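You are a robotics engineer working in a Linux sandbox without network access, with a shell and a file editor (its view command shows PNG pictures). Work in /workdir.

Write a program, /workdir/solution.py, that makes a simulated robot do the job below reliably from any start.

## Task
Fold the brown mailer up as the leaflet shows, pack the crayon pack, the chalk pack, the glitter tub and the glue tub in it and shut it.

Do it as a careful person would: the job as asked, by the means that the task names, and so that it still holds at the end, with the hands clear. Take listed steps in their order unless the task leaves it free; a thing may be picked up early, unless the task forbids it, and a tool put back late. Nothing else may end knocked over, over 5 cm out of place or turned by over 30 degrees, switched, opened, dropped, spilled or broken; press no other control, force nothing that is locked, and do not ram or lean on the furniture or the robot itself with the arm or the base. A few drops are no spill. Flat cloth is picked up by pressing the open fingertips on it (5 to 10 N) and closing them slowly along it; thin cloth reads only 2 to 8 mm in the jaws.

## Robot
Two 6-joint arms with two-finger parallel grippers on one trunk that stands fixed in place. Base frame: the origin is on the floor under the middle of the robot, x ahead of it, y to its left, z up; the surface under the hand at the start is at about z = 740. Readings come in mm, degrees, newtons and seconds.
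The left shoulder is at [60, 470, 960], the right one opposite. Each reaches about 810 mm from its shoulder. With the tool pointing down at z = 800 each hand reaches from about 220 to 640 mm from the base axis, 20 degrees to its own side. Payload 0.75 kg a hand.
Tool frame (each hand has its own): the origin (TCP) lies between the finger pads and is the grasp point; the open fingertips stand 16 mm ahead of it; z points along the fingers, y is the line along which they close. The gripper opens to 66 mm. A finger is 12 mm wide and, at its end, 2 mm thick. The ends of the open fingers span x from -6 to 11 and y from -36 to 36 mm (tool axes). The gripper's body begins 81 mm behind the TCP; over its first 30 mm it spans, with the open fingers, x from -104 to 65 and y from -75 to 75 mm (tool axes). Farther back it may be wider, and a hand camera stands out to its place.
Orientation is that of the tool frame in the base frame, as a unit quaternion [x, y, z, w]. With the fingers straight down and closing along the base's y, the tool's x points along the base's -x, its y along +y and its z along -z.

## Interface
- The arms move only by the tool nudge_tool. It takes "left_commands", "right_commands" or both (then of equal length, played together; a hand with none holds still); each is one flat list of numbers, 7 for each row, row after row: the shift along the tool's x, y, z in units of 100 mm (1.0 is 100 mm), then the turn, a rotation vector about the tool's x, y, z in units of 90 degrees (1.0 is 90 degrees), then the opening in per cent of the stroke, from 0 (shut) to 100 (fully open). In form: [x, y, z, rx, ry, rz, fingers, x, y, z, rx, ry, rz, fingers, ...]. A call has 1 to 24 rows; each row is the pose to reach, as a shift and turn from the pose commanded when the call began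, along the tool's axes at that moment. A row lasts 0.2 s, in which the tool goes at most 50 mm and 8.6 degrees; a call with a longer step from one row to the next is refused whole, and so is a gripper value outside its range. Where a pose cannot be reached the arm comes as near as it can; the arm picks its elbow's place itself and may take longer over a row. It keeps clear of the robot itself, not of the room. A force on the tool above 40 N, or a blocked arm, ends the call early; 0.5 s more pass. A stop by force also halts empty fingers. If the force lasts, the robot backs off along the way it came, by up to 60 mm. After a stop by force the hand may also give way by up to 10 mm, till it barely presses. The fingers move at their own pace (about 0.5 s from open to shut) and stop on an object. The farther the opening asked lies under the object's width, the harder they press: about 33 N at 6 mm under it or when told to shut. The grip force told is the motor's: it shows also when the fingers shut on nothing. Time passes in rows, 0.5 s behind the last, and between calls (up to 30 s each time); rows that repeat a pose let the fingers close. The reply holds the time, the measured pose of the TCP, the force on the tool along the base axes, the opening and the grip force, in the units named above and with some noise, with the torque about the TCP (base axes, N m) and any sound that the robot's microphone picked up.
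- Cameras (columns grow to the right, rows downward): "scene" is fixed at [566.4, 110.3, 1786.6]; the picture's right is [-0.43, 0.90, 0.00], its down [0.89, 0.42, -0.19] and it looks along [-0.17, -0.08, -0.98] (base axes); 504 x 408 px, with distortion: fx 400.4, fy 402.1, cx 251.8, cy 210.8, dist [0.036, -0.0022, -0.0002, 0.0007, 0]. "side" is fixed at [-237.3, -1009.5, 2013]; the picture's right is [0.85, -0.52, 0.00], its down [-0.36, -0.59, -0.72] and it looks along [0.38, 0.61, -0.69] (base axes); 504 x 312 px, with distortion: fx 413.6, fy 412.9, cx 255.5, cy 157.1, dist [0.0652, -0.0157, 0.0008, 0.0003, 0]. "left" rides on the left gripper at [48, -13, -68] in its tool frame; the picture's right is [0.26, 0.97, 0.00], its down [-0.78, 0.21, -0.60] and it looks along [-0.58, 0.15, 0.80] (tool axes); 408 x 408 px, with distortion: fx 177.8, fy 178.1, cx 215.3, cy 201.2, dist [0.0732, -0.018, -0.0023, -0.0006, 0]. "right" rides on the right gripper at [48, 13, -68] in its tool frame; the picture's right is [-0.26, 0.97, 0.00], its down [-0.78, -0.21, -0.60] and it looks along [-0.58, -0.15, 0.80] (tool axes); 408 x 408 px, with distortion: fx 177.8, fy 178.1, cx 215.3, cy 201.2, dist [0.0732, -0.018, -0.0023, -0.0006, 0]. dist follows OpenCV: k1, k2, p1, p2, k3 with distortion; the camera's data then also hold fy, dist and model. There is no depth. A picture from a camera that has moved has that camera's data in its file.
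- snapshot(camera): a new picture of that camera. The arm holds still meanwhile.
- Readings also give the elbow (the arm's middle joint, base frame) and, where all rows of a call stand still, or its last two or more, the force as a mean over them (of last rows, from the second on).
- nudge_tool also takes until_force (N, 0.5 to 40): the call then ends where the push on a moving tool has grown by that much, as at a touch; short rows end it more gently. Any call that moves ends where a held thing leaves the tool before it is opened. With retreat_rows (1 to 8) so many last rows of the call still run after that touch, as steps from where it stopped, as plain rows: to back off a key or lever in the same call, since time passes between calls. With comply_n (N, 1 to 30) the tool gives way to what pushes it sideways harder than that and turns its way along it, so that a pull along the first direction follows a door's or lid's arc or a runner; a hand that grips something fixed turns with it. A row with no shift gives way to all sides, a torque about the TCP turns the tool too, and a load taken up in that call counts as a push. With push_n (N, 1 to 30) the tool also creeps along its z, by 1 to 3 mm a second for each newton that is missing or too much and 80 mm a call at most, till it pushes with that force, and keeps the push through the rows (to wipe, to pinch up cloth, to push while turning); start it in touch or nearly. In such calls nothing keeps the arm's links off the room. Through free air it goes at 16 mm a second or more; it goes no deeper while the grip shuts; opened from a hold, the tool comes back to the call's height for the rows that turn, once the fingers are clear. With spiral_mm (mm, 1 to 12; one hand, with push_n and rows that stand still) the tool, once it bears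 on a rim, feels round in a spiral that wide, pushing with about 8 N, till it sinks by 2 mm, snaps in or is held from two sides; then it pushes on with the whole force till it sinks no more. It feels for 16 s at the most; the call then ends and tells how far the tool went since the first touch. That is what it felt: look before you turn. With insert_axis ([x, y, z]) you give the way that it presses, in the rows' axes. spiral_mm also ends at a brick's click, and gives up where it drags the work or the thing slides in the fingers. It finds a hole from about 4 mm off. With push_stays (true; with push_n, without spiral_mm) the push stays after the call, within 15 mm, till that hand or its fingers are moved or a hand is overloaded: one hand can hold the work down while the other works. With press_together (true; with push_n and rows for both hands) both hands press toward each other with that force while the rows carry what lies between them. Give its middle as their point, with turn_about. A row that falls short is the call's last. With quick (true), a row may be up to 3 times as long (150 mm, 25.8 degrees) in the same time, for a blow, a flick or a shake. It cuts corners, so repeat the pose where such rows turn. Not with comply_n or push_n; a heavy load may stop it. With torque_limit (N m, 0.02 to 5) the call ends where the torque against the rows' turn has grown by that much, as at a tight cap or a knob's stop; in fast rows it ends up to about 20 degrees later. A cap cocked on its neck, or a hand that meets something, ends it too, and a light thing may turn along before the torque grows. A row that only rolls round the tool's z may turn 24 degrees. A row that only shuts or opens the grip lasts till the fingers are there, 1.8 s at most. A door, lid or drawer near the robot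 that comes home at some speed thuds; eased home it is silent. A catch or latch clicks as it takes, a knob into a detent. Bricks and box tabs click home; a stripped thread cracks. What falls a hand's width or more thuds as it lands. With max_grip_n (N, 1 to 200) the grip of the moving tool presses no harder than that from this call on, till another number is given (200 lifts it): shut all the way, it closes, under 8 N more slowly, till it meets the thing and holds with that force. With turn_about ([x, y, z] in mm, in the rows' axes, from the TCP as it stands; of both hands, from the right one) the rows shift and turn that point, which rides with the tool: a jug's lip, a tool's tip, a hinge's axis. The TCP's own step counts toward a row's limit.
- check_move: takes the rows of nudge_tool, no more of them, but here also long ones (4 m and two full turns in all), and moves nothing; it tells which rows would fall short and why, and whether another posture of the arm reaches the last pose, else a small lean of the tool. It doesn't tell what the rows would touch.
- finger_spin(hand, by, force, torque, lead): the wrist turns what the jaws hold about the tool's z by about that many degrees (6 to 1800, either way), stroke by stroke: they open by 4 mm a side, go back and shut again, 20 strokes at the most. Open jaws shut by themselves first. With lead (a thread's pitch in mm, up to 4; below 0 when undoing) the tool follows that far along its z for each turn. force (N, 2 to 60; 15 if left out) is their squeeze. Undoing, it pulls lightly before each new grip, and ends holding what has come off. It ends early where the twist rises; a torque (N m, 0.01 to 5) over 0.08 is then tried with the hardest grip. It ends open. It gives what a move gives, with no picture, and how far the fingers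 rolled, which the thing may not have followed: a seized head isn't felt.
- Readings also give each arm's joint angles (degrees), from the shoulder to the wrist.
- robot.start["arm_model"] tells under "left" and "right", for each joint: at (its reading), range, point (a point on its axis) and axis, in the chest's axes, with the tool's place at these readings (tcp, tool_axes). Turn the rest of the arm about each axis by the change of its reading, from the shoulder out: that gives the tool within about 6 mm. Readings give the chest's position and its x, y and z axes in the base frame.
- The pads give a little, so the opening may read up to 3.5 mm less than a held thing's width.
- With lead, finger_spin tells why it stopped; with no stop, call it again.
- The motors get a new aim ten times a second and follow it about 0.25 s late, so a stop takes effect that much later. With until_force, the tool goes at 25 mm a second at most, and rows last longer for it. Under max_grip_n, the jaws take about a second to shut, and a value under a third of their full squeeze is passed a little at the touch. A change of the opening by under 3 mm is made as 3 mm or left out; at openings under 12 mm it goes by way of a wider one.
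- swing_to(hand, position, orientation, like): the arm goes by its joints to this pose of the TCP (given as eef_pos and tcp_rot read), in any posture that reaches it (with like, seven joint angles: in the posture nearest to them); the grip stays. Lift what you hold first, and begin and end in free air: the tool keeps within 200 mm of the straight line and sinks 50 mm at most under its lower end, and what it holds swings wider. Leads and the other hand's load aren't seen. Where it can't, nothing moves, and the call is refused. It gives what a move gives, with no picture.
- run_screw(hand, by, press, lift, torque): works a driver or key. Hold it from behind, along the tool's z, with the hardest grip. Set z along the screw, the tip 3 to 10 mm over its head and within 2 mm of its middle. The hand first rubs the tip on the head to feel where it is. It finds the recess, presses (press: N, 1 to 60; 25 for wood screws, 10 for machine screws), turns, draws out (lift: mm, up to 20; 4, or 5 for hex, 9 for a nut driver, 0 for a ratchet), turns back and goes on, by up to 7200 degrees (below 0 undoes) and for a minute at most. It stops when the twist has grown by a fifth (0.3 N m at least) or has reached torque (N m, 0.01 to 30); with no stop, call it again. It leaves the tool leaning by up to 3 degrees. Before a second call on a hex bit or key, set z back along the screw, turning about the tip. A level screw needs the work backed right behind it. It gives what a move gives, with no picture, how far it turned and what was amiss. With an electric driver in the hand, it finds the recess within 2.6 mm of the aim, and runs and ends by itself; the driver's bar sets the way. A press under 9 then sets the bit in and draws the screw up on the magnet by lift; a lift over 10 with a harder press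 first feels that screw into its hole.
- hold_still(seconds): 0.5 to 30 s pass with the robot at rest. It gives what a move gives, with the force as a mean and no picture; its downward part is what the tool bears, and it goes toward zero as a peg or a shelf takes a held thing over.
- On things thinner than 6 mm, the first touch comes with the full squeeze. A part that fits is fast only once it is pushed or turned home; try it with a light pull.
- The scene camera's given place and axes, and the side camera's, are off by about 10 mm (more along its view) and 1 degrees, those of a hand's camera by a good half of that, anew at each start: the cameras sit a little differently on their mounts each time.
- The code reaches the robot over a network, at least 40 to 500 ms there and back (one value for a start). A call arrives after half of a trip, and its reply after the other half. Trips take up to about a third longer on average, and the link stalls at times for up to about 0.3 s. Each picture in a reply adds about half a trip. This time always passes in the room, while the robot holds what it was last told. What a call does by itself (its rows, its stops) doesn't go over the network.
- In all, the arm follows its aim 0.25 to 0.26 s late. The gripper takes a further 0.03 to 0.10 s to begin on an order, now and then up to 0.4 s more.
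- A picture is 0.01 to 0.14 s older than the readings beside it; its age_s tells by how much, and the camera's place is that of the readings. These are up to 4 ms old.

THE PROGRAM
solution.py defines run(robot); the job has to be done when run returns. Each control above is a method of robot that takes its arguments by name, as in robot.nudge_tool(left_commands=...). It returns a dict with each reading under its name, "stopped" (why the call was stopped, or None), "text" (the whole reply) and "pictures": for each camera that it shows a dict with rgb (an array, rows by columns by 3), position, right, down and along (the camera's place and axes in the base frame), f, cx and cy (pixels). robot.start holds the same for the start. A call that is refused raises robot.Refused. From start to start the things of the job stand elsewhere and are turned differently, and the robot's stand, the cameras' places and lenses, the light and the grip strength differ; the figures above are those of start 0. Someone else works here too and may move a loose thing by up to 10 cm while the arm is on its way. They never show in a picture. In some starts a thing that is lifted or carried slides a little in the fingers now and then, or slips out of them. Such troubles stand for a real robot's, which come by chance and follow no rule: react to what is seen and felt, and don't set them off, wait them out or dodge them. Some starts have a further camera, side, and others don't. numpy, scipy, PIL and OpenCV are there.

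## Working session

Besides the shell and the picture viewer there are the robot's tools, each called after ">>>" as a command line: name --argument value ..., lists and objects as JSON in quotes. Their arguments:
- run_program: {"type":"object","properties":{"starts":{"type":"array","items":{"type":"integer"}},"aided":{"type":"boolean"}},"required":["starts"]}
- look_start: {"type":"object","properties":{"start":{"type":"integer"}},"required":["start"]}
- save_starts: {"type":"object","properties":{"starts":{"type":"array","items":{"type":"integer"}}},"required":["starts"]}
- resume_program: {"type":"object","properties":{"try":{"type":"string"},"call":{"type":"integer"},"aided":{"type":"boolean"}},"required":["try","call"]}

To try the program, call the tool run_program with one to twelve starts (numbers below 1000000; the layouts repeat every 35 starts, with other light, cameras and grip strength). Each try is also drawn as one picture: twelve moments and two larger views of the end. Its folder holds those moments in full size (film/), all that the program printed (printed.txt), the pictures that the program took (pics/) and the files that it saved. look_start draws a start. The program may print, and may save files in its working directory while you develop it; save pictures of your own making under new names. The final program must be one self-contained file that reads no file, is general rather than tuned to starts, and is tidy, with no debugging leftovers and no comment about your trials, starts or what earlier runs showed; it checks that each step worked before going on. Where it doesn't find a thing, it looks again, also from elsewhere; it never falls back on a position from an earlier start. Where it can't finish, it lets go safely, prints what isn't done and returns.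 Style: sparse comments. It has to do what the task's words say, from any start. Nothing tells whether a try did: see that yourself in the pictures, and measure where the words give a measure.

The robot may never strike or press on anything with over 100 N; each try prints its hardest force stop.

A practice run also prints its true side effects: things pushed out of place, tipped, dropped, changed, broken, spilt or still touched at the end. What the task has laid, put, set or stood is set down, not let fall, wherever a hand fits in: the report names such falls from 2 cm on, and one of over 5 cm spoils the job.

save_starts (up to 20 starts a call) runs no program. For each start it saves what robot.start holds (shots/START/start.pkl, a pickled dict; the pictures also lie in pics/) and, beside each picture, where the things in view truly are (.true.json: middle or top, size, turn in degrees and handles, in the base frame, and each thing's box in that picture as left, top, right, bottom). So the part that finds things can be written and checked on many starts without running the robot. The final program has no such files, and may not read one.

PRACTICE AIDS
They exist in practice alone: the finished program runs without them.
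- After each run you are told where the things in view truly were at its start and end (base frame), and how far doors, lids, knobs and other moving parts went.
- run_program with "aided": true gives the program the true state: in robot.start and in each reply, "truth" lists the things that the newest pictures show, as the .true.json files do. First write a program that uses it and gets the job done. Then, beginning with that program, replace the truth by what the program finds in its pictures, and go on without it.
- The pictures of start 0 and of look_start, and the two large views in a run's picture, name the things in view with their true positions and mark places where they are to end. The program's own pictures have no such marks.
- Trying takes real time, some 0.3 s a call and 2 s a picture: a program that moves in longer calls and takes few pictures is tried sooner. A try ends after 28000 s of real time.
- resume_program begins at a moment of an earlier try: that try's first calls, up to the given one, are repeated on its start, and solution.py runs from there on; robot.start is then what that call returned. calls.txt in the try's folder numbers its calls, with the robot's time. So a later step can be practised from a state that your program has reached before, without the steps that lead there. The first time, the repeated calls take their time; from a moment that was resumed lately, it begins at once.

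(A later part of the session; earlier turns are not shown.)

```bash
cd /workdir; cat src/goods.py src/task.py src/pack.py src/main.py
```

```text
# ---------------------------------------------------------------- the tray and the goods

def oblong(width, length):
    return np.array(mirrored([(width / 2, -length / 2), (width / 2, length / 2)]))


class Thing:
    """An upright prism; yaw is the heading of its outline's first axis and z the height of its foot."""

    def __init__(self, outline, height, x, y, yaw, z=TABLE):
        self.outline, self.height, self.x, self.y, self.yaw, self.z = outline, height, x, y, yaw, z
        self.axes, self.foot = rot(UP, yaw), np.array([x, y, z], float)
        self.width, self.round = np.ptp(outline[:, 0]), len(outline) > 4

    def at(self, x, y, z, yaw):
        return Thing(self.outline, self.height, x, y, yaw, z)

    def corners(self, grown=1.0):
        ring = self.foot + grown * self.outline @ self.axes.T[:2]
        return np.vstack([ring, ring + self.height * UP])

    def distance(self, points):
        local, (corner, _, normal, _) = (np.atleast_2d(points) - self.foot) @ self.axes, panel_sides(self.outline)
        beside = (local[:, :2] @ normal.T - dot(corner, normal)).max(1)
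        return np.maximum(beside, local[:, 2] - self.height).min()


def find_tray(view):
    cool = np.clip((view.white[0] - view.warmth - 0.11) / 0.06, -1, 1) * (view.light > 0.3 * view.white[1])
    match = lambda *where: match_flat(view, cool.astype(np.float32), [oblong(180, 220)], TABLE + 12, *where)
    (x, y, yaw), _ = match(range(0, 180, 6), (420, -150), 400)
    place, score = match(np.arange(-4, 5) + yaw, (x, y), 12, 2.0)
    if score < 0.25:
        raise Failed("the tray is not to be seen")
    return Thing(oblong(180, 220), 13, *place)


PACK = Thing(oblong(44, 82), 18, 0, 0, 0)
TUB = Thing(np.array([(19 * cos(a), 19 * sin(a)) for a in range(0, 360, 15)]), 25, 0, 0, 0)
GOODS = {"crayon pack": PACK, "chalk pack": PACK, "glitter tub": TUB, "glue tub": TUB}


def colour_map(view, name):
    """1 where a view has this thing's colour, -1 where it has another and 0 where it is dark."""
    warmth, green, lit = view.warmth - view.white[0], view.green, view.light > 0.3 * view.white[1]
    if name == "crayon pack":
        likeness = np.minimum((warmth - 0.8) / 0.2, (green - 0.25) / 0.08)
    elif name == "chalk pack":
        likeness = np.minimum((-warmth - 0.28) / 0.12, (green - 0.16) / 0.06)
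    elif name == "glitter tub":
        likeness = (-green - 0.28) / 0.12
    else:
        around = cv2.medianBlur(np.uint8(np.where(lit, view.light, view.white[1])), 151 if view.arm else 41)
        likeness = np.minimum((view.light / (around + 1.0) - 1.07) / 0.04, (0.13 - np.hypot(warmth, green)) / 0.04)
    return np.float32(np.clip(likeness, -1, 1) * lit)


def find_good(view, name, near, reach):
    """The thing as a view shows it within reach of where it is expected, or None."""
    image, (x, y, yaw) = colour_map(view, name), (near.x, near.y, near.yaw)
    for turns, reach, scale, band in ((range(-90, 90, 10), reach, 2.0, 3), (range(-7, 8), 6, 1.0, 5)):
        (x, y, yaw), score = match_flat(view, image, [near.outline], near.z + near.height, yaw + np.array([0] if near.round else turns),
                                        np.array([x, y]), reach, scale, band, near.height)
    return near.at(x, y, near.z, yaw) if score > 0.3 else None


# ---------------------------------------------------------------- looking and travelling

CLEAR = 1010.0


class Job(Rig):
    def __init__(self, robot):
        super().__init__(robot)
        self.box = self.tray = self.held = None
        self.scene_mount, self.white = np.zeros(6), {}
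        self.goods, self.doubts = {}, {}

    def view(self, arm=None):
        camera = arm.name if arm else "scene"
        view = View(self.robot.snapshot(camera=camera)["pictures"][camera], arm, self.white.get(camera))
        view.pose = view.placed(arm.mount, arm.cal) if arm else view.placed(self.scene_mount)
        return view

    def see(self, arm=None):
        """Find the mailer anew, and the angles of the creases that are in doubt. Returns the nearest view."""
        views = [self.view(each) for each in ([arm, None] if arm else [None])]
        for view in views:
            for points in [thing.corners(1.25) for thing in self.goods.values()] + self.box.label(view.pose[0]):
                view.leave_out(points)
        start = self.box.moved(dz=TABLE - self.box.z)
        loose = {name: (max(start.angles[name] - 35, -60 * (name == "lid")), start.angles[name] + 35)
                 for name in ("front", "back", "lid", ("outer", 1), ("outer", -1)) if start.angles[name] not in (0, 90)} | self.doubts
        fit = lambda m, hinges: match_edges(views, match_shape(views, m, hinges), hinges)
        agreement = lambda m: np.mean([view.agreement(m) for view in views])
        box = fit(start, self.doubts)
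        if agreement(box) < 0.965:
            box = max(box, fit(start, loose), key=lambda m: agreement(m) + 0.015 * (m is box))
        if agreement(box) < 0.92:
            box = max(box, fit(search_place(views[-1], start), self.doubts), key=agreement)
        if agreement(box) < 0.75:
            raise Failed("the mailer does not look as it should")
        self.box, self.doubts = box, {} if arm else self.doubts
        return views[0]

    def expect(self, angles):
        self.box = self.box.bent(angles)

    def park(self, arm, height=0):
        self.travel(arm, (np.array([250, -600.0 * arm.sign, CLEAR]), DOWN), height, OPEN)

    def aside(self, arm):
        self.go(arm, (np.array([370, self.box.y - 300 * arm.sign, TABLE + 200]), rot(UP, 25 * arm.sign) @ DOWN))

    def go(self, arm, pose):
        """Travel by the lowest way that keeps clear of the mailer; the hand may back off along itself at each end."""
        opening, pose = (*pose, arm.opening)[2], pose[:2]
        start, best = arm.aim, (-np.inf, None)
        for height, out, into in sorted(product((0, TABLE + 110, TABLE + 190, CLEAR), (0, 70), (0, 70)),
                                        key=lambda c: max(c[0] - TABLE, 0) + c[1] + c[2]):
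            between = [backed(start, out)] + arm.route(backed(pose, into), height, start=backed(start, out))
            way = between + [pose][:into]
            if arm.room(way[1:]) >= 0:
                gap = self.box.distance(hand_points(between, max(opening, arm.opening)))
                best = max(best, (gap, way), key=lambda option: option[0])
            if best[0] >= 16:
                break
        if best[0] < 5:
            raise Failed(f"the {arm.name} hand finds no free way")
        self.move(arm, [(*w[:2], opening, NO_LOAD) for w in best[1]], hold=2, free=True)
        self.anchor(arm)

    def merit(self, arm, parts, shape={}):
        """How well a way keeps off the joints' limits, and in its first two parts the hand's body off the mailer."""
        rows = lambda parts: subdivide((*parts[0][0][:2], 0, NO_LOAD), sum(parts, []), 30, 7)
        room = arm.room(rows(parts))
        body = np.vstack([p + BODY @ axes.T for p, axes, *_ in rows(parts[:2])])
        return room - 100 if room < 0 else min(15, room, self.box.bent(shape).distance(body) - 6)

    def begin(self, arm, way, *choices, shape={}):
        """Take the choices with the most room (the last one small), go to the way's start, look, and lay it out anew."""
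        before = self.box
        options = list(product(*choices))
        if len(options) > 1:
            options = [max(options, key=lambda o: self.merit(arm, way(before, *o), shape) - abs(o[-1]) / 10)]
        self.go(arm, way(before, *options[0])[0][0])
        self.see(arm)
        if self.box.apart(before) > 14:
            raise Failed("the mailer has moved")
        return way(self.box, *options[0])

    def kept_clear(self, m):
        """The mailer, moved off the robot's stand and the tray if it would touch them."""
        points = np.vstack(m.rings())
        dx, low = max(0, 126 - points[:, 0].min()), points[points[:, 2] < TABLE + 25]
        return m.moved(dx, next((dy for dy in range(0, 200, 3) if self.tray.distance(low + [dx, dy, 0]) > 7), 0))

    def places_to(self, x, y, yaw, start=None):
        b = start or self.box
        n = int(max(abs(yaw - b.yaw) / 8, np.hypot(x - b.x, y - b.y) / 30)) + 2
        return [self.kept_clear(b.moved((x - b.x) * t, (y - b.y) * t, (yaw - b.yaw) * t)) for t in np.arange(1, n + 1) / n]

    def survey_poses(self, arm, blank):
        """Hand poses of many orientations, each where its camera shows the most of the blank."""
        start = View(self.robot.start["pictures"][arm.name])
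        p, axes = Arm(arm.name, self.robot.start).reading
        eye, look = axes.T @ (start.given[0] - p), axes.T @ start.given[1]
        edges = blank(0, 0) + SAMPLES[:, 1:3] @ blank.axes.T[:2]
        poses = []
        for twist, outward, sideways, height in ((0, 5, 0, 170), (-55, 30, 20, 110), (-105, 15, -10, 120),
                                                 (0, 40, -15, 90), (55, 10, -25, 110), (105, 30, 10, 120)):
            best = 0, None
            for x, y in product(range(290, 521, 38), np.arange(-300, 201, 50) + blank.y):
                p = np.array([x, y, TABLE + height])
                axes = rot(UP, heading(p - arm.shoulder)) @ spin([sideways, -outward, 0]) @ rot(UP, twist) @ DOWN
                if arm.solve(p, axes, 8) is None or (p - 120 * axes[:, 2])[0] < 250:
                    continue
                pose = p + axes @ eye, axes @ look
                seen = start.holds(start.project(edges, pose), 40) & ((edges - pose[0]) @ pose[1][:, 2] > 0)
                best = max(best, (seen @ (1 / np.linalg.norm(edges - pose[0], axis=1)), (p, axes)), key=lambda b: b[0])
            poses += [best[1]] * bool(best[0])
        return poses

    def survey(self):
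        """Find the flat mailer and the tray, and measure the arms' and cameras' errors on the mailer."""
        self.box = None
        for arm in self.arms:
            self.anchor(arm)
            self.park(arm, CLEAR)
        scene = self.view()
        blank, score = match_blank(scene, np.arange(-270, 90, 4), (350, 150), 400)
        if score < 0.5:
            raise Failed("the flat mailer is not to be seen")
        views = {arm: [] for arm in self.arms}
        for arm in self.arms:
            for pose in self.survey_poses(arm, blank):
                self.travel(arm, pose, TABLE + 120)
                views[arm].append(self.view(arm))
            self.park(arm)
        self.scene_mount, blank = calibrate(self.arms, scene, [v for pair in zip(*views.values()) for v in pair], blank)
        self.white = {arm.name: tuple(np.median([view.white for view in views[arm]], 0)) for arm in self.arms}
        self.white["scene"] = scene.white
        for arm in self.arms:
            arm.aim = arm.pose
        self.box, self.tray = blank, find_tray(self.view())
        self.see()
        if self.box.apart(blank) > 5:
            raise Failed("the mailer has moved")


# ---------------------------------------------------------------- packing

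# Where each thing comes down in the mailer and where it is let go, as (u, v). The chalk pack nudges the crayon pack aside.
SLOTS = {"crayon pack": ((-44, 4), (-44, 4)), "chalk pack": ((14, 4), (-5, 4)),
         "glitter tub": ((47, 26), (47, 26)), "glue tub": ((47, -16), (47, -16))}
GRIP_DEPTH = 12


def in_mailer(job, thing):
    return np.all(np.abs(job.box.local(thing.foot)[:2]) < (90, 58))


def standing(job, thing, x, y, yaw):
    """The thing on what lies under a place: the mailer's floor, the tray or the table."""
    there = thing.at(x, y, TABLE, yaw)
    return thing.at(x, y, job.box.z + 3 if in_mailer(job, there) else TABLE + 4 * (job.tray.distance(there.foot) < 0), yaw)


def in_slot(job, name, which, turn=0):
    return GOODS[name].at(*job.box(*SLOTS[name][which], 3), job.box.yaw + turn)


def grasp(thing, tilt, lift=0, width=None, along=0):
    """The hand across a thing's width, leaning along its length."""
    across, length = thing.axes[:, 0], thing.axes[:, 1]
    point = thing.foot + along * length + (thing.height - GRIP_DEPTH + lift) * UP
    return (*put(fingertip(), point, tool_axes(length * sin(tilt) - UP * cos(tilt), across)), width)


def carrying_way(job, start, end, tilt):
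    """Low over the table and the other goods, and only higher near the mailer."""
    turn = wrap(end.yaw - start.yaw)
    n = int(max(np.linalg.norm(end.foot - start.foot) / 25, abs(turn) / 7)) + 2
    places = [start.at(*(start.foot + (end.foot - start.foot) * t), start.yaw + turn * t) for t in np.arange(n + 1) / n]
    near = [in_mailer(job, each) or job.box.distance(each.corners()) < 45 for each in places]
    return [grasp(each, tilt, TABLE + (78 if high else 38) - each.z) for each, high in zip(places, near)]


def grasp_merit(job, arm, thing, tilt):
    poses = [grasp(thing, tilt, lift) for lift in (0, 40, 78)]
    room = min(arm.room(poses), 12)
    if room > 0 and job.box.distance(thing.corners()) < 160:
        body = np.vstack([p + BODY @ axes.T for p, axes, _ in poses])
        room = min(room, job.box.distance(body) - 1, 3 * job.box.distance(hand_points(poses[:1], thing.width + 6)) + 14)
    return room


def plan_transfer(job, arm, thing, goals):
    """The best (start, goal, tilt) for taking a thing to one of the goals, or None."""
    starts = [thing.at(*thing.foot, thing.yaw + turn) for turn in range(0, 360, 30 if thing.round else 180)]
    options = []
    for tilt in (0, 10, -10, 20, -20):
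        merits = [[(grasp_merit(job, arm, each, tilt), each) for each in ends] for ends in (starts, goals)]
        options += [(min(a, b) - abs(tilt) / 10 - abs(wrap(goal.yaw - start.yaw)) / 90, start, goal, tilt)
                    for (a, start), (b, goal) in product(*merits) if min(a, b) > 2]
    options.sort(key=lambda option: -option[0])
    return next((option[1:] for option in options if arm.room(carrying_way(job, *option[1:])) > 1), None)


def plan_packing(job, name, thing):
    return plan_transfer(job, job.left, thing, [in_slot(job, name, 0, turn) for turn in (0, 180)])


def plan_relay(job, name, thing):
    """A transfer by the right hand to a free place from which the left hand can pack the thing."""
    far = lambda place: max(np.linalg.norm(np.subtract(place, arm.shoulder[:2])) for arm in job.arms)
    for (x, y), yaw in product(sorted(product(range(280, 461, 20), range(-100, 141, 20)), key=far), (90, 0, 135, 45)):
        there = standing(job, thing, x, y, yaw)
        rim = [job.tray.distance(corner * [1, 1, 0]) for corner in there.corners()]
        others = [other.distance(there.corners()) for key, other in job.goods.items() if key != name]
        if min(rim) < 22 and max(rim) > -22 or min(others, default=99) < 30 or job.box.distance(there.corners()) < 35:
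            continue
        plan = plan_transfer(job, job.right, thing, [there, there.at(*there.foot, yaw + 180)])
        if plan and not in_mailer(job, there) and plan_packing(job, name, there):
            return plan
    raise Failed("there is no place that both hands reach")


def seek(job, name):
    """Look for the goods from above; for the wanted one farther off and with the hands' cameras if need be."""
    job.aside(job.left)
    job.park(job.right)
    view = job.see()
    for key, kind in GOODS.items():
        known = job.goods.pop(key, None)
        for near, reach in ((known, 30), (known or kind.at(*job.tray.foot, 0), 150), (kind.at(400, 0, TABLE, 0), 450)):
            found = near and find_good(view, key, near, reach)
            if found:
                job.goods[key] = standing(job, found, found.x, found.y, found.yaw)
                break
    for arm, (x, y) in ((job.left, job.box(0, 0)[:2]), (job.right, (400, -250)), (job.right, (340, -30))):
        if name not in job.goods:
            job.go(arm, (np.array([x, y, TABLE + 200]), rot(UP, 45 * arm.sign) @ DOWN, OPEN))
            found = find_good(job.view(arm), name, GOODS[name].at(x, y, TABLE + 2, 0), 260)
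            if found:
                job.goods[name] = standing(job, found, found.x, found.y, found.yaw)
            job.park(arm)
    need(name in job.goods, f"the {name} is not to be seen")


def pick(job, arm, name, start, tilt):
    """Look at a thing from close by and take it. Returns it as taken, or None."""
    width = start.width + 9 if in_mailer(job, start) else OPEN
    job.go(arm, grasp(start, tilt, 75, width))
    found = find_good(job.view(arm), name, start, 24)
    if not found or abs(wrap(found.yaw - start.yaw)) > 20:
        return None
    job.arrive(arm, [grasp(found, tilt, 22)], 1.5)
    job.move(arm, [grasp(found, tilt)], step=6)
    job.grip(arm, found.width - 8, rows=5, force=12)
    if abs(arm.width - found.width + 1) < 4.5:
        return found
    job.let_go(arm, 70, width)
    return None


def transfer(job, arm, name, start, goal, tilt):
    """Take a thing to its goal. Returns whether it got there."""
    thing = pick(job, arm, name, start, tilt)
    if not thing:
        return False
    holds = lambda: arm.width > thing.width - 6
    way, end, along = carrying_way(job, thing, goal, tilt), goal, 0
    try:
        job.move(arm, way[:1], step=15)
        if holds():
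            job.move(arm, way[1:], step=28, turn=7, hold=2, free=True)
        if holds() and in_mailer(job, goal):
            turn, hanging = goal.yaw - job.box.yaw, goal.at(goal.x, goal.y, TABLE + 78, goal.yaw)
            job.goods[name], before = hanging, job.box
            found = find_good(job.see(arm), name, hanging, 20)
            need(job.box.apart(before) < 25, "the mailer has moved")
            along = (hanging.foot - found.foot) @ goal.axes[:, 1] if found else 0
            goal, end = in_slot(job, name, 0, turn), in_slot(job, name, 1, turn)
            job.arrive(arm, [grasp(goal, tilt, lift, along=along) for lift in (75, 30)], 1.5)
        arrived = holds()
        if arrived:
            job.move(arm, [grasp(each, tilt, lift, along=along) for each, lift in ((goal, 4), (end, 3), (end, -1.5))], step=7, hold=2)
    except Failed:
        if holds():
            job.move(arm, way[::-1] + [grasp(thing, tilt, -1)], step=20, hold=2)
        raise
    p, axes = arm.aim
    job.move(arm, [(p, axes, thing.width + 6)] * 4 + [(p + 85 * UP, axes)], step=15, max_grip_n=200)
    job.goods[name] = end
    return arrived


def pack(job, name):
    release(job)
    for _ in range(5):
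        seek(job, name)
        thing, slot = job.goods[name], in_slot(job, name, 1)
        if np.linalg.norm(thing.corners()[:, None] - slot.corners(), axis=2).min(1).max() < 13:
            return
        plan = plan_packing(job, name, thing)
        if not plan and in_mailer(job, thing):
            return
        if not plan:
            arrived = transfer(job, job.right, name, *plan_relay(job, name, thing))
            job.park(job.right)
            plan = arrived and plan_packing(job, name, job.goods[name])
        if plan:
            transfer(job, job.left, name, *plan)
    seek(job, name)
    need(in_mailer(job, job.goods[name]), f"the {name} did not get into the mailer")


# ---------------------------------------------------------------- the whole job

def held_at(station, hold, step, *arguments):
    """A step that needs the mailer at a station, held by the right hand."""
    def whole(job):
        bring(job, station)
        hold(job)
        step(job, *arguments)
    return whole


def pin_left(job):
    pin(job, -1)


STEPS = (
    ("finding the mailer", Job.survey),
    ("the front wall", fold_front),
    ("raising the tuck flap", lift_tuck),
    ("the back wall", fold_back),
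    ("raising the right inner wall", held_at(RIGHT_OUT, pin_left, prise, ("inner", 1), 11, 42, -10)),
    ("the right front ear", held_at(RIGHT_OUT, pin_left, push_ear, ("front ear", 1))),
    ("the right back ear", held_at(RIGHT_OUT, pin_left, push_ear, ("back ear", 1))),
    ("the right outer wall", held_at(RIGHT_OUT, pin_left, raise_side, 1, 0)),
    ("rolling the right wall", held_at(RIGHT_OUT, prop, roll_side, 1, 6)),
    ("pressing home the right wall", held_at(RIGHT_OUT, prop, press_side, 1)),
    ("the right wing", held_at(RIGHT_OUT, prop, fold_wing, 1, 120, (45,))),
    ("leaning the lid back", held_at(LEFT_OUT, saddle, lean_lid)),
    ("the left front ear", held_at(LEFT_OUT, saddle, squeeze, ("front ear", -1), -105.5, (-32, -40), 27)),
    ("the left back ear", held_at(LEFT_OUT, saddle, squeeze, ("back ear", -1), 106.5, (20, 26, 32), 27)),
    ("the left outer wall", held_at(LEFT_OUT, saddle, raise_side, -1, -22)),
    ("rolling the left wall", held_at(LEFT_OUT, saddle, roll_side, -1, 2)),
    ("pressing home the left wall", held_at(LEFT_OUT, saddle, press_side, -1)),
    ("the tuck flap", held_at(LEFT_OUT, saddle, swivel, "tuck", -64, (-70,), 40, 134)),
    ("the left wing", held_at(LEFT_OUT, saddle, fold_wing, -1, 112, (30, 38, 45))),
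    *((f"packing the {name}", partial(pack, name=name)) for name in GOODS),
    ("shutting the lid", shut),
)


def withdraw(job):
    """Ease both hands off whatever they touch and take them out of the way."""
    for arm in job.arms:
        for back in (70, 35, 0):
            try:
                if arm is job.right and job.held:
                    lift_off(job)
                else:
                    job.let_go(arm, back, min(OPEN, arm.width + 14))
                job.park(arm, CLEAR)
                job.anchor(arm)
                break
            except Failed:
                continue


def attempt(job, name, step):
    for again in range(4):
        try:
            if again and job.tray:
                job.see()
            step(job)
            return True
        except (Failed, job.robot.Refused) as problem:
            print(f"{name}: {problem}")
            withdraw(job)
    return False


def run(robot):
    job = Job(robot)
    for index, (name, step) in enumerate(STEPS):
        if not attempt(job, name, step):
            print("Not done:", ", ".join(name for name, _ in STEPS[index:]))
            return
    withdraw(job)
```

```bash
cd /workdir; sed -n 1,290p src/prim.py
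```

```text
# ---------------------------------------------------------------- moving and holding the mailer

ASKEW, LID_FAR, RIGHT_OUT, LEFT_OUT = (295, 299, -17), (328, 240, -88), (385, 215, 85), (390, 200, -88)
FLIPS = 1, -1


class Section:
    """The upright plane across a crease. Angles rise from the table outside the crease and go on over it."""

    def __init__(self, box, u, v, out, flip=-1, lean=0):
        self.origin, self.out, self.flip, self.lean = box(u, v, HALF_THICK), box.axes @ [*out, 0], flip, lean

    def way(self, angle):
        return self.out * cos(angle) + UP * sin(angle)

    def at(self, *links):
        return self.origin + sum(length * self.way(angle) for length, angle in zip(links[::2], links[1::2]))

    def push(self, down, inward=0):
        return -down * UP - inward * self.out

    def hand(self, point, angle, width=0, finger=0, load=NO_LOAD):
        """The hand pointing back along an angle, with its inner (+1) or outer (-1) fingertip at a point."""
        axes = tool_axes(-self.way(angle), self.way(angle + 90) * self.flip) @ spin([0, self.lean, 0])
        point = point + 4 * sin(abs(self.lean)) * self.way(angle)
        return (*put(fingertip(finger * self.flip, width), point, axes), width, load)


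def need(condition, problem):
    if not condition:
        raise Failed(problem)


def camera_down(along, closing):
    axes = tool_axes(along, closing)
    return axes if axes[2, 0] < 0 else axes @ spin([0, 0, 180])


def pinch_card(job, arm):
    job.grip(arm, 0)
    need(arm.width > 1, "the fingers missed the card")


def carry(job, station):
    """Slide the flat blank toward a station, as far as the arm gets, with two fingertips set in its slots."""
    arm = job.left

    def at(m, w, side, lean, down=0, ahead=0):
        axes = camera_down(-UP * cos(lean) - m.u * sin(lean), m.v)
        return (*put(np.array([8.0, 0, 16.5]), m(95 * side + ahead * np.sign(lean), 0, w), axes), None, -down * UP)

    def reachable(m, hold):
        x, y, yaw = station
        places, wide = [m], y - min(60, 2 * abs(yaw - m.yaw))
        for goal in ((x, wide, m.yaw), (x, wide, yaw), station):
            places += job.places_to(*goal, places[-1])
        return list(takewhile(lambda each: arm.room([at(each, w, *hold) for w in (0, 60)]) > 2, places))

    for ahead in (0, 2, -2, 0):
        hold = max(product((1, -1), (-20, 20)), key=lambda hold: len(reachable(job.box, hold)))
        job.begin(arm, lambda m: [[(*at(m, 60, *hold)[:2], OPEN)]])
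        job.arrive(arm, [at(job.box, 8, *hold, 0, ahead)])
        job.move(arm, [at(job.box, 0.5, *hold, 4, ahead)], step=3)
        job.move(arm, [(*at(job.box, 0.5, *hold, 0, ahead + 1.5)[:2], 20)] * 3 + [at(job.box, 1, *hold, 2, ahead)], hold=3, max_grip_n=12)
        places = reachable(job.box, hold) if 35 < arm.width < 42 else []
        if places:
            job.move(arm, [at(m, 1, *hold, 2) for m in places], step=20, turn=6, hold=2)
            job.box = places[-1]
        job.grip(arm, 46, rows=2)
        job.move(arm, [(arm.aim[0] + 60 * UP, arm.aim[1], None, NO_LOAD)])
        if places:
            return
    raise Failed("the fingertips did not enter the slots")


def haul(job, station, lift):
    """Move the mailer by what the left hand holds of it."""
    arm, places = job.left, job.places_to(*station)
    p, axes = job.box.local(arm.aim[0]), job.box.axes.T @ arm.aim[1]
    way = [(m(*p) + lift * UP, m.axes @ axes, None, NO_LOAD) for m in [job.box] + places]
    job.move(arm, way + [(places[-1](*p), way[-1][1])], step=25, turn=7, hold=2)
    job.box = places[-1]


def take_front(job, u, angle, places=(), *choices):
    """Take the front wall by its faces and stand it at an angle."""
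    def way(m, flip, lean):
        s, *onward = (Section(each, u, -61.5, (0, -1), flip, lean) for each in [m, *places])
        held = [each.hand(each.at(36, angle), angle + 1) for each in [s, *onward]]
        return [s.hand(s.at(r, m.angles["front"]), 85, 50) for r in (95, 38)], held[:1], held[1:]

    into, held, _ = job.begin(job.left, way, *choices)
    job.move(job.left, into, step=22, free=True)
    job.move(job.left, held, step=4, hold=3, max_grip_n=200)
    need(job.left.width > 1, "the fingers missed the front wall")


def bring(job, station):
    """Make sure that the mailer stands at a station."""
    there = lambda: job.box.apart(job.kept_clear(Mailer(*station, job.box.angles))) < 22
    for _ in range(5):
        if there():
            return
        release(job)
        if job.box.angles["front"] < 55:
            carry(job, station)
        else:
            take_front(job, 0, 88, job.places_to(*station), FLIPS, (0, 15, -15, 30, -30))
            haul(job, station, 2)
            job.let_go(job.left, 60, 44)
        job.see(job.left)
    need(there(), "the mailer could not be moved into reach")


def lift_off(job):
    (p, axes), job.held = job.right.aim, None
    job.move(job.right, [(p, axes, None, NO_LOAD), (p + 15 * UP, axes), backed((p + 15 * UP, axes), 110)], step=30, hold=0)


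def release(job):
    if job.held:
        lift_off(job)
        job.aside(job.right)


def bear_on(job, way, force, *choices):
    """The right hand comes in by a way and presses down at its end."""
    into, down = job.begin(job.right, way, *choices)
    job.held = "touch"
    job.arrive(job.right, into[1:], 1.5)
    job.move(job.right, down + [(*down[-1][:2], None, -force * UP)], step=3)


def pin(job, side):
    """Hold a flat side flap down."""
    def way(m, lean):
        axes = camera_down(-UP * cos(lean) - side * m.u * sin(lean), m.v)
        at = lambda w: (*put(np.array([9.3, 0, 16]), m(side * 150, -6, w), axes), 60)
        return [backed(at(30), 25), at(9)], [at(2)]

    if job.held != "pin":
        release(job)
        bear_on(job, way, 14, (42, 46))
        job.held = "pin"


def prop(job):
    """Hold the left flap down with one finger while the other stands the back wall up by its flat ear."""
    def at(m, wall, w):
        along = -UP * cos(43) + m.u * sin(43)
        axes = rot(along, 16) @ camera_down(along, m.v)
        rear, depth = np.sign(axes[:, 1] @ m.v), np.arange(75)
        p = put(np.array([9.3, -rear * OPEN / 2, 16]), m(-137, 0, w), axes)[0]
        u, v, h = m.local(p + np.column_stack([-0.7 - 0.365 * depth, rear * (OPEN / 2 + 0.1 * depth), 16 - depth]) @ axes.T).T
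        return p - m.v * (v - 63 - h / np.tan(np.radians(wall)))[(h < 60) & (abs(u) < 155)].min(), axes, OPEN

    def way(m):
        behind = at(m, m.angles["back"] - 9, 9)
        return [backed(behind, 80), behind, at(m, 91, 8)], [at(m, 91, 2)]

    if job.held != "prop":
        take_front(job, 20, 92, (), (-1,), (0,))
        job.move(job.left, [(*job.left.aim, 0, -8 * UP)], hold=0)
        # As the front wall stands up, its ear lays a loose outer wall flat.
        loose = job.box.angles["outer", 1] < 70
        job.expect({"front": 92, **({("outer", 1): 0.1} if loose else {})})
        if job.held:
            job.let_go(job.right, 80, job.right.opening)
        bear_on(job, way, 18)
        job.held = "prop"
        job.let_go(job.left, 60, 44)
        job.expect({"back": 87, **({"front": 80, ("outer", 1): 11} if loose else {"front": 90})})


def saddle(job):
    """Lay the open fingers across the front right corner: one on the front wall's edge, one on the side wall."""
    def way(m, slope, swivel):
        c, s = cos(45 + swivel), sin(45 + swivel)
        axes = camera_down((m.v * s - m.u * c) * cos(slope) - UP * sin(slope), m.u * s + m.v * c)
        at = lambda w: (*put(np.array([12.3, 0, 1]), m(101 - 34 * s, -61.5 + 34 * c, w), axes), OPEN)
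        return [at(105), at(70)], [at(64)]

    if job.held != "saddle":
        release(job)
        job.aside(job.left)
        bear_on(job, way, 16, (21, 27), (0, -10, 10))
        job.held = "saddle"


# ---------------------------------------------------------------- flaps that lie on the table

def flap_section(m, name, offset=0):
    _, (u, v), out, outline = PANELS[name]
    s = Section(m, u + offset * abs(out[1]), v + offset * abs(out[0]), out, 1 if name == "front" else -1)
    return s, np.max((np.array(outline) - (u, v)) @ out)


def prise(job, name, grip, tilt, offset=0):
    """Press one fingertip down beyond a flap's crease, pinch its edge with the other and tilt the hand."""
    arm = job.left
    notch, gap = (11, 5) if name == "front" else (0, 2.5)
    inside = OPEN - gap + notch - flap_section(job.box, name)[1]

    def hand(m, d, w, tilt, width, down=0, inward=0):
        s = flap_section(m, name, offset)[0]
        return s.hand(s.at(-d, 0, w, 90), 88.1 + tilt, width, 1, s.push(down, inward))

    for attempt in range(4):
        if job.box.angles[name] >= 10:
            return
        job.begin(arm, lambda m: [[hand(m, inside, 70, 0, OPEN)]])
        if job.box.angles[name] >= 10:
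            return
        m, force, job.doubts = job.box, min(28, 16 + grip + attempt), {name: (0, 35)}
        s = flap_section(m, name, offset)[0]
        job.arrive(arm, [hand(m, inside, 7, 0, OPEN)])
        job.move(arm, [hand(m, inside, 1.5, 0, OPEN), hand(m, inside, 1.5, 0, OPEN, 14, 2)], step=3, hold=2)
        down, narrow = 14 + force - arm.force[2], OPEN - gap - 10 - tilt / 8
        job.move(arm, [hand(m, inside, 1.5, 0, OPEN, down, 0.09 * force)], hold=0)
        job.grip(arm, narrow, rows=6, force=grip + attempt)
        width, pivot = arm.width, (s.origin - arm.tip(s.flip)) @ s.out
        way = [hand(m, pivot, 1.5, t, width, down, 0.2 * force) for t in np.linspace(0, tilt, 8)]
        job.move(arm, [(p, axes, narrow, load) for p, axes, _, load in way], step=20, hold=0)
        width = min(OPEN, arm.width + 7)
        eased = hand(m, pivot, 1.5, tilt - 8, width)
        job.move(arm, [hand(m, pivot, 1.5, tilt - 8, width, down / 2), eased, backed(eased, 25), hand(m, pivot - 10, 75, 10, width)],
                 step=14, turn=7, max_grip_n=200)
        job.expect({name: 14})
        job.see(arm)
    need(job.box.angles[name] >= 10, "a flap could not be prised up")


def take_flap(job, name, offset=0):
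    """Slide a finger under a raised flap and take it by its faces, at 40 degrees. Returns how far from the crease."""
    arm, angle = job.left, job.box.angles[name]
    length = flap_section(job.box, name)[1]
    depth = min(length * sin(angle) - 3.5, 17)
    r = length - 1.4 * depth - 2

    def way(m):
        s = flap_section(m, name, offset)[0]
        low = lambda d, w: s.hand(s.at(length * cos(angle) - d, 0, w, 90), 44, 30, -1)
        if angle > 30:
            at = lambda r: s.hand(s.at(r, angle), max(angle, 44), 36)
            return [at(length + 45), at(length + 12)], [at(r)], [s.hand(s.at(r, 40), 44)]
        return ([backed(low(-14, 12), 35), low(-14, 12)], [low(-6, 0.5), low(depth, 0.5)],
                [s.hand(s.at(r, angle + 8), 44, 12), s.hand(s.at(r, 40), 44)])

    near, under, close = job.begin(arm, way)
    job.arrive(arm, near[1:])
    job.move(arm, under, step=6)
    job.move(arm, close, step=3, hold=3, max_grip_n=200)
    need(arm.width > 1, "the fingers missed a flap")
    return r


def swing(s, r, start, end, force):
    """Turn a held flap round its crease, pressing down so that the mailer stays on the table."""
    angles = np.linspace(start, end, int(abs(end - start) / 7) + 2)
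    return [s.hand(s.at(r, a), a + 3, 0, 0, s.push(down, 0.28 * down))
            for a, down in zip(angles, force * np.interp(angles, (40, 65, 90), (0.2, 0.35, 1)))]


def fold_front(job):
    arm = job.left
    bring(job, ASKEW)
    prise(job, "front", 10, 40)
    bring(job, ASKEW)
    r = take_flap(job, "front", 45)
    s, job.doubts = flap_section(job.box, "front", 45)[0], {"front": (10, 90)}
    job.move(arm, swing(s, r, 42, 78, 7) + swing(s, r, 75, 42, 0), hold=0)
    job.move(arm, [s.hand(s.at(d, 40), 44, width) for d, width in ((r, 18), (r, 18), (25, 18), (25, 0))], step=6, hold=3)
    again = swing(s, 25, 140, 140, 7) + swing(s, 25, 133, 100, 3) + swing(s, 25, 107, 140, 7)
    job.move(arm, swing(s, 25, 42, 140, 7) + 5 * again + again[-1:] * 3 + swing(s, 25, 133, 84, 0), hold=0)
    job.let_go(arm, 80, 36)
    job.expect({"front": 80})
    job.see(arm)
    need(job.box.angles["front"] > 70, "the front wall sprang back")


def lift_tuck(job):
    arm = job.left
    bring(job, ASKEW)
    prise(job, "tuck", 14, 46)
    r, job.doubts = take_flap(job, "tuck"), {"tuck": (10, 90)}
    job.move(arm, swing(flap_section(job.box, "tuck")[0], r, 42, 80, 3))
    job.expect({"tuck": 80})
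    haul(job, LID_FAR, 5)
```

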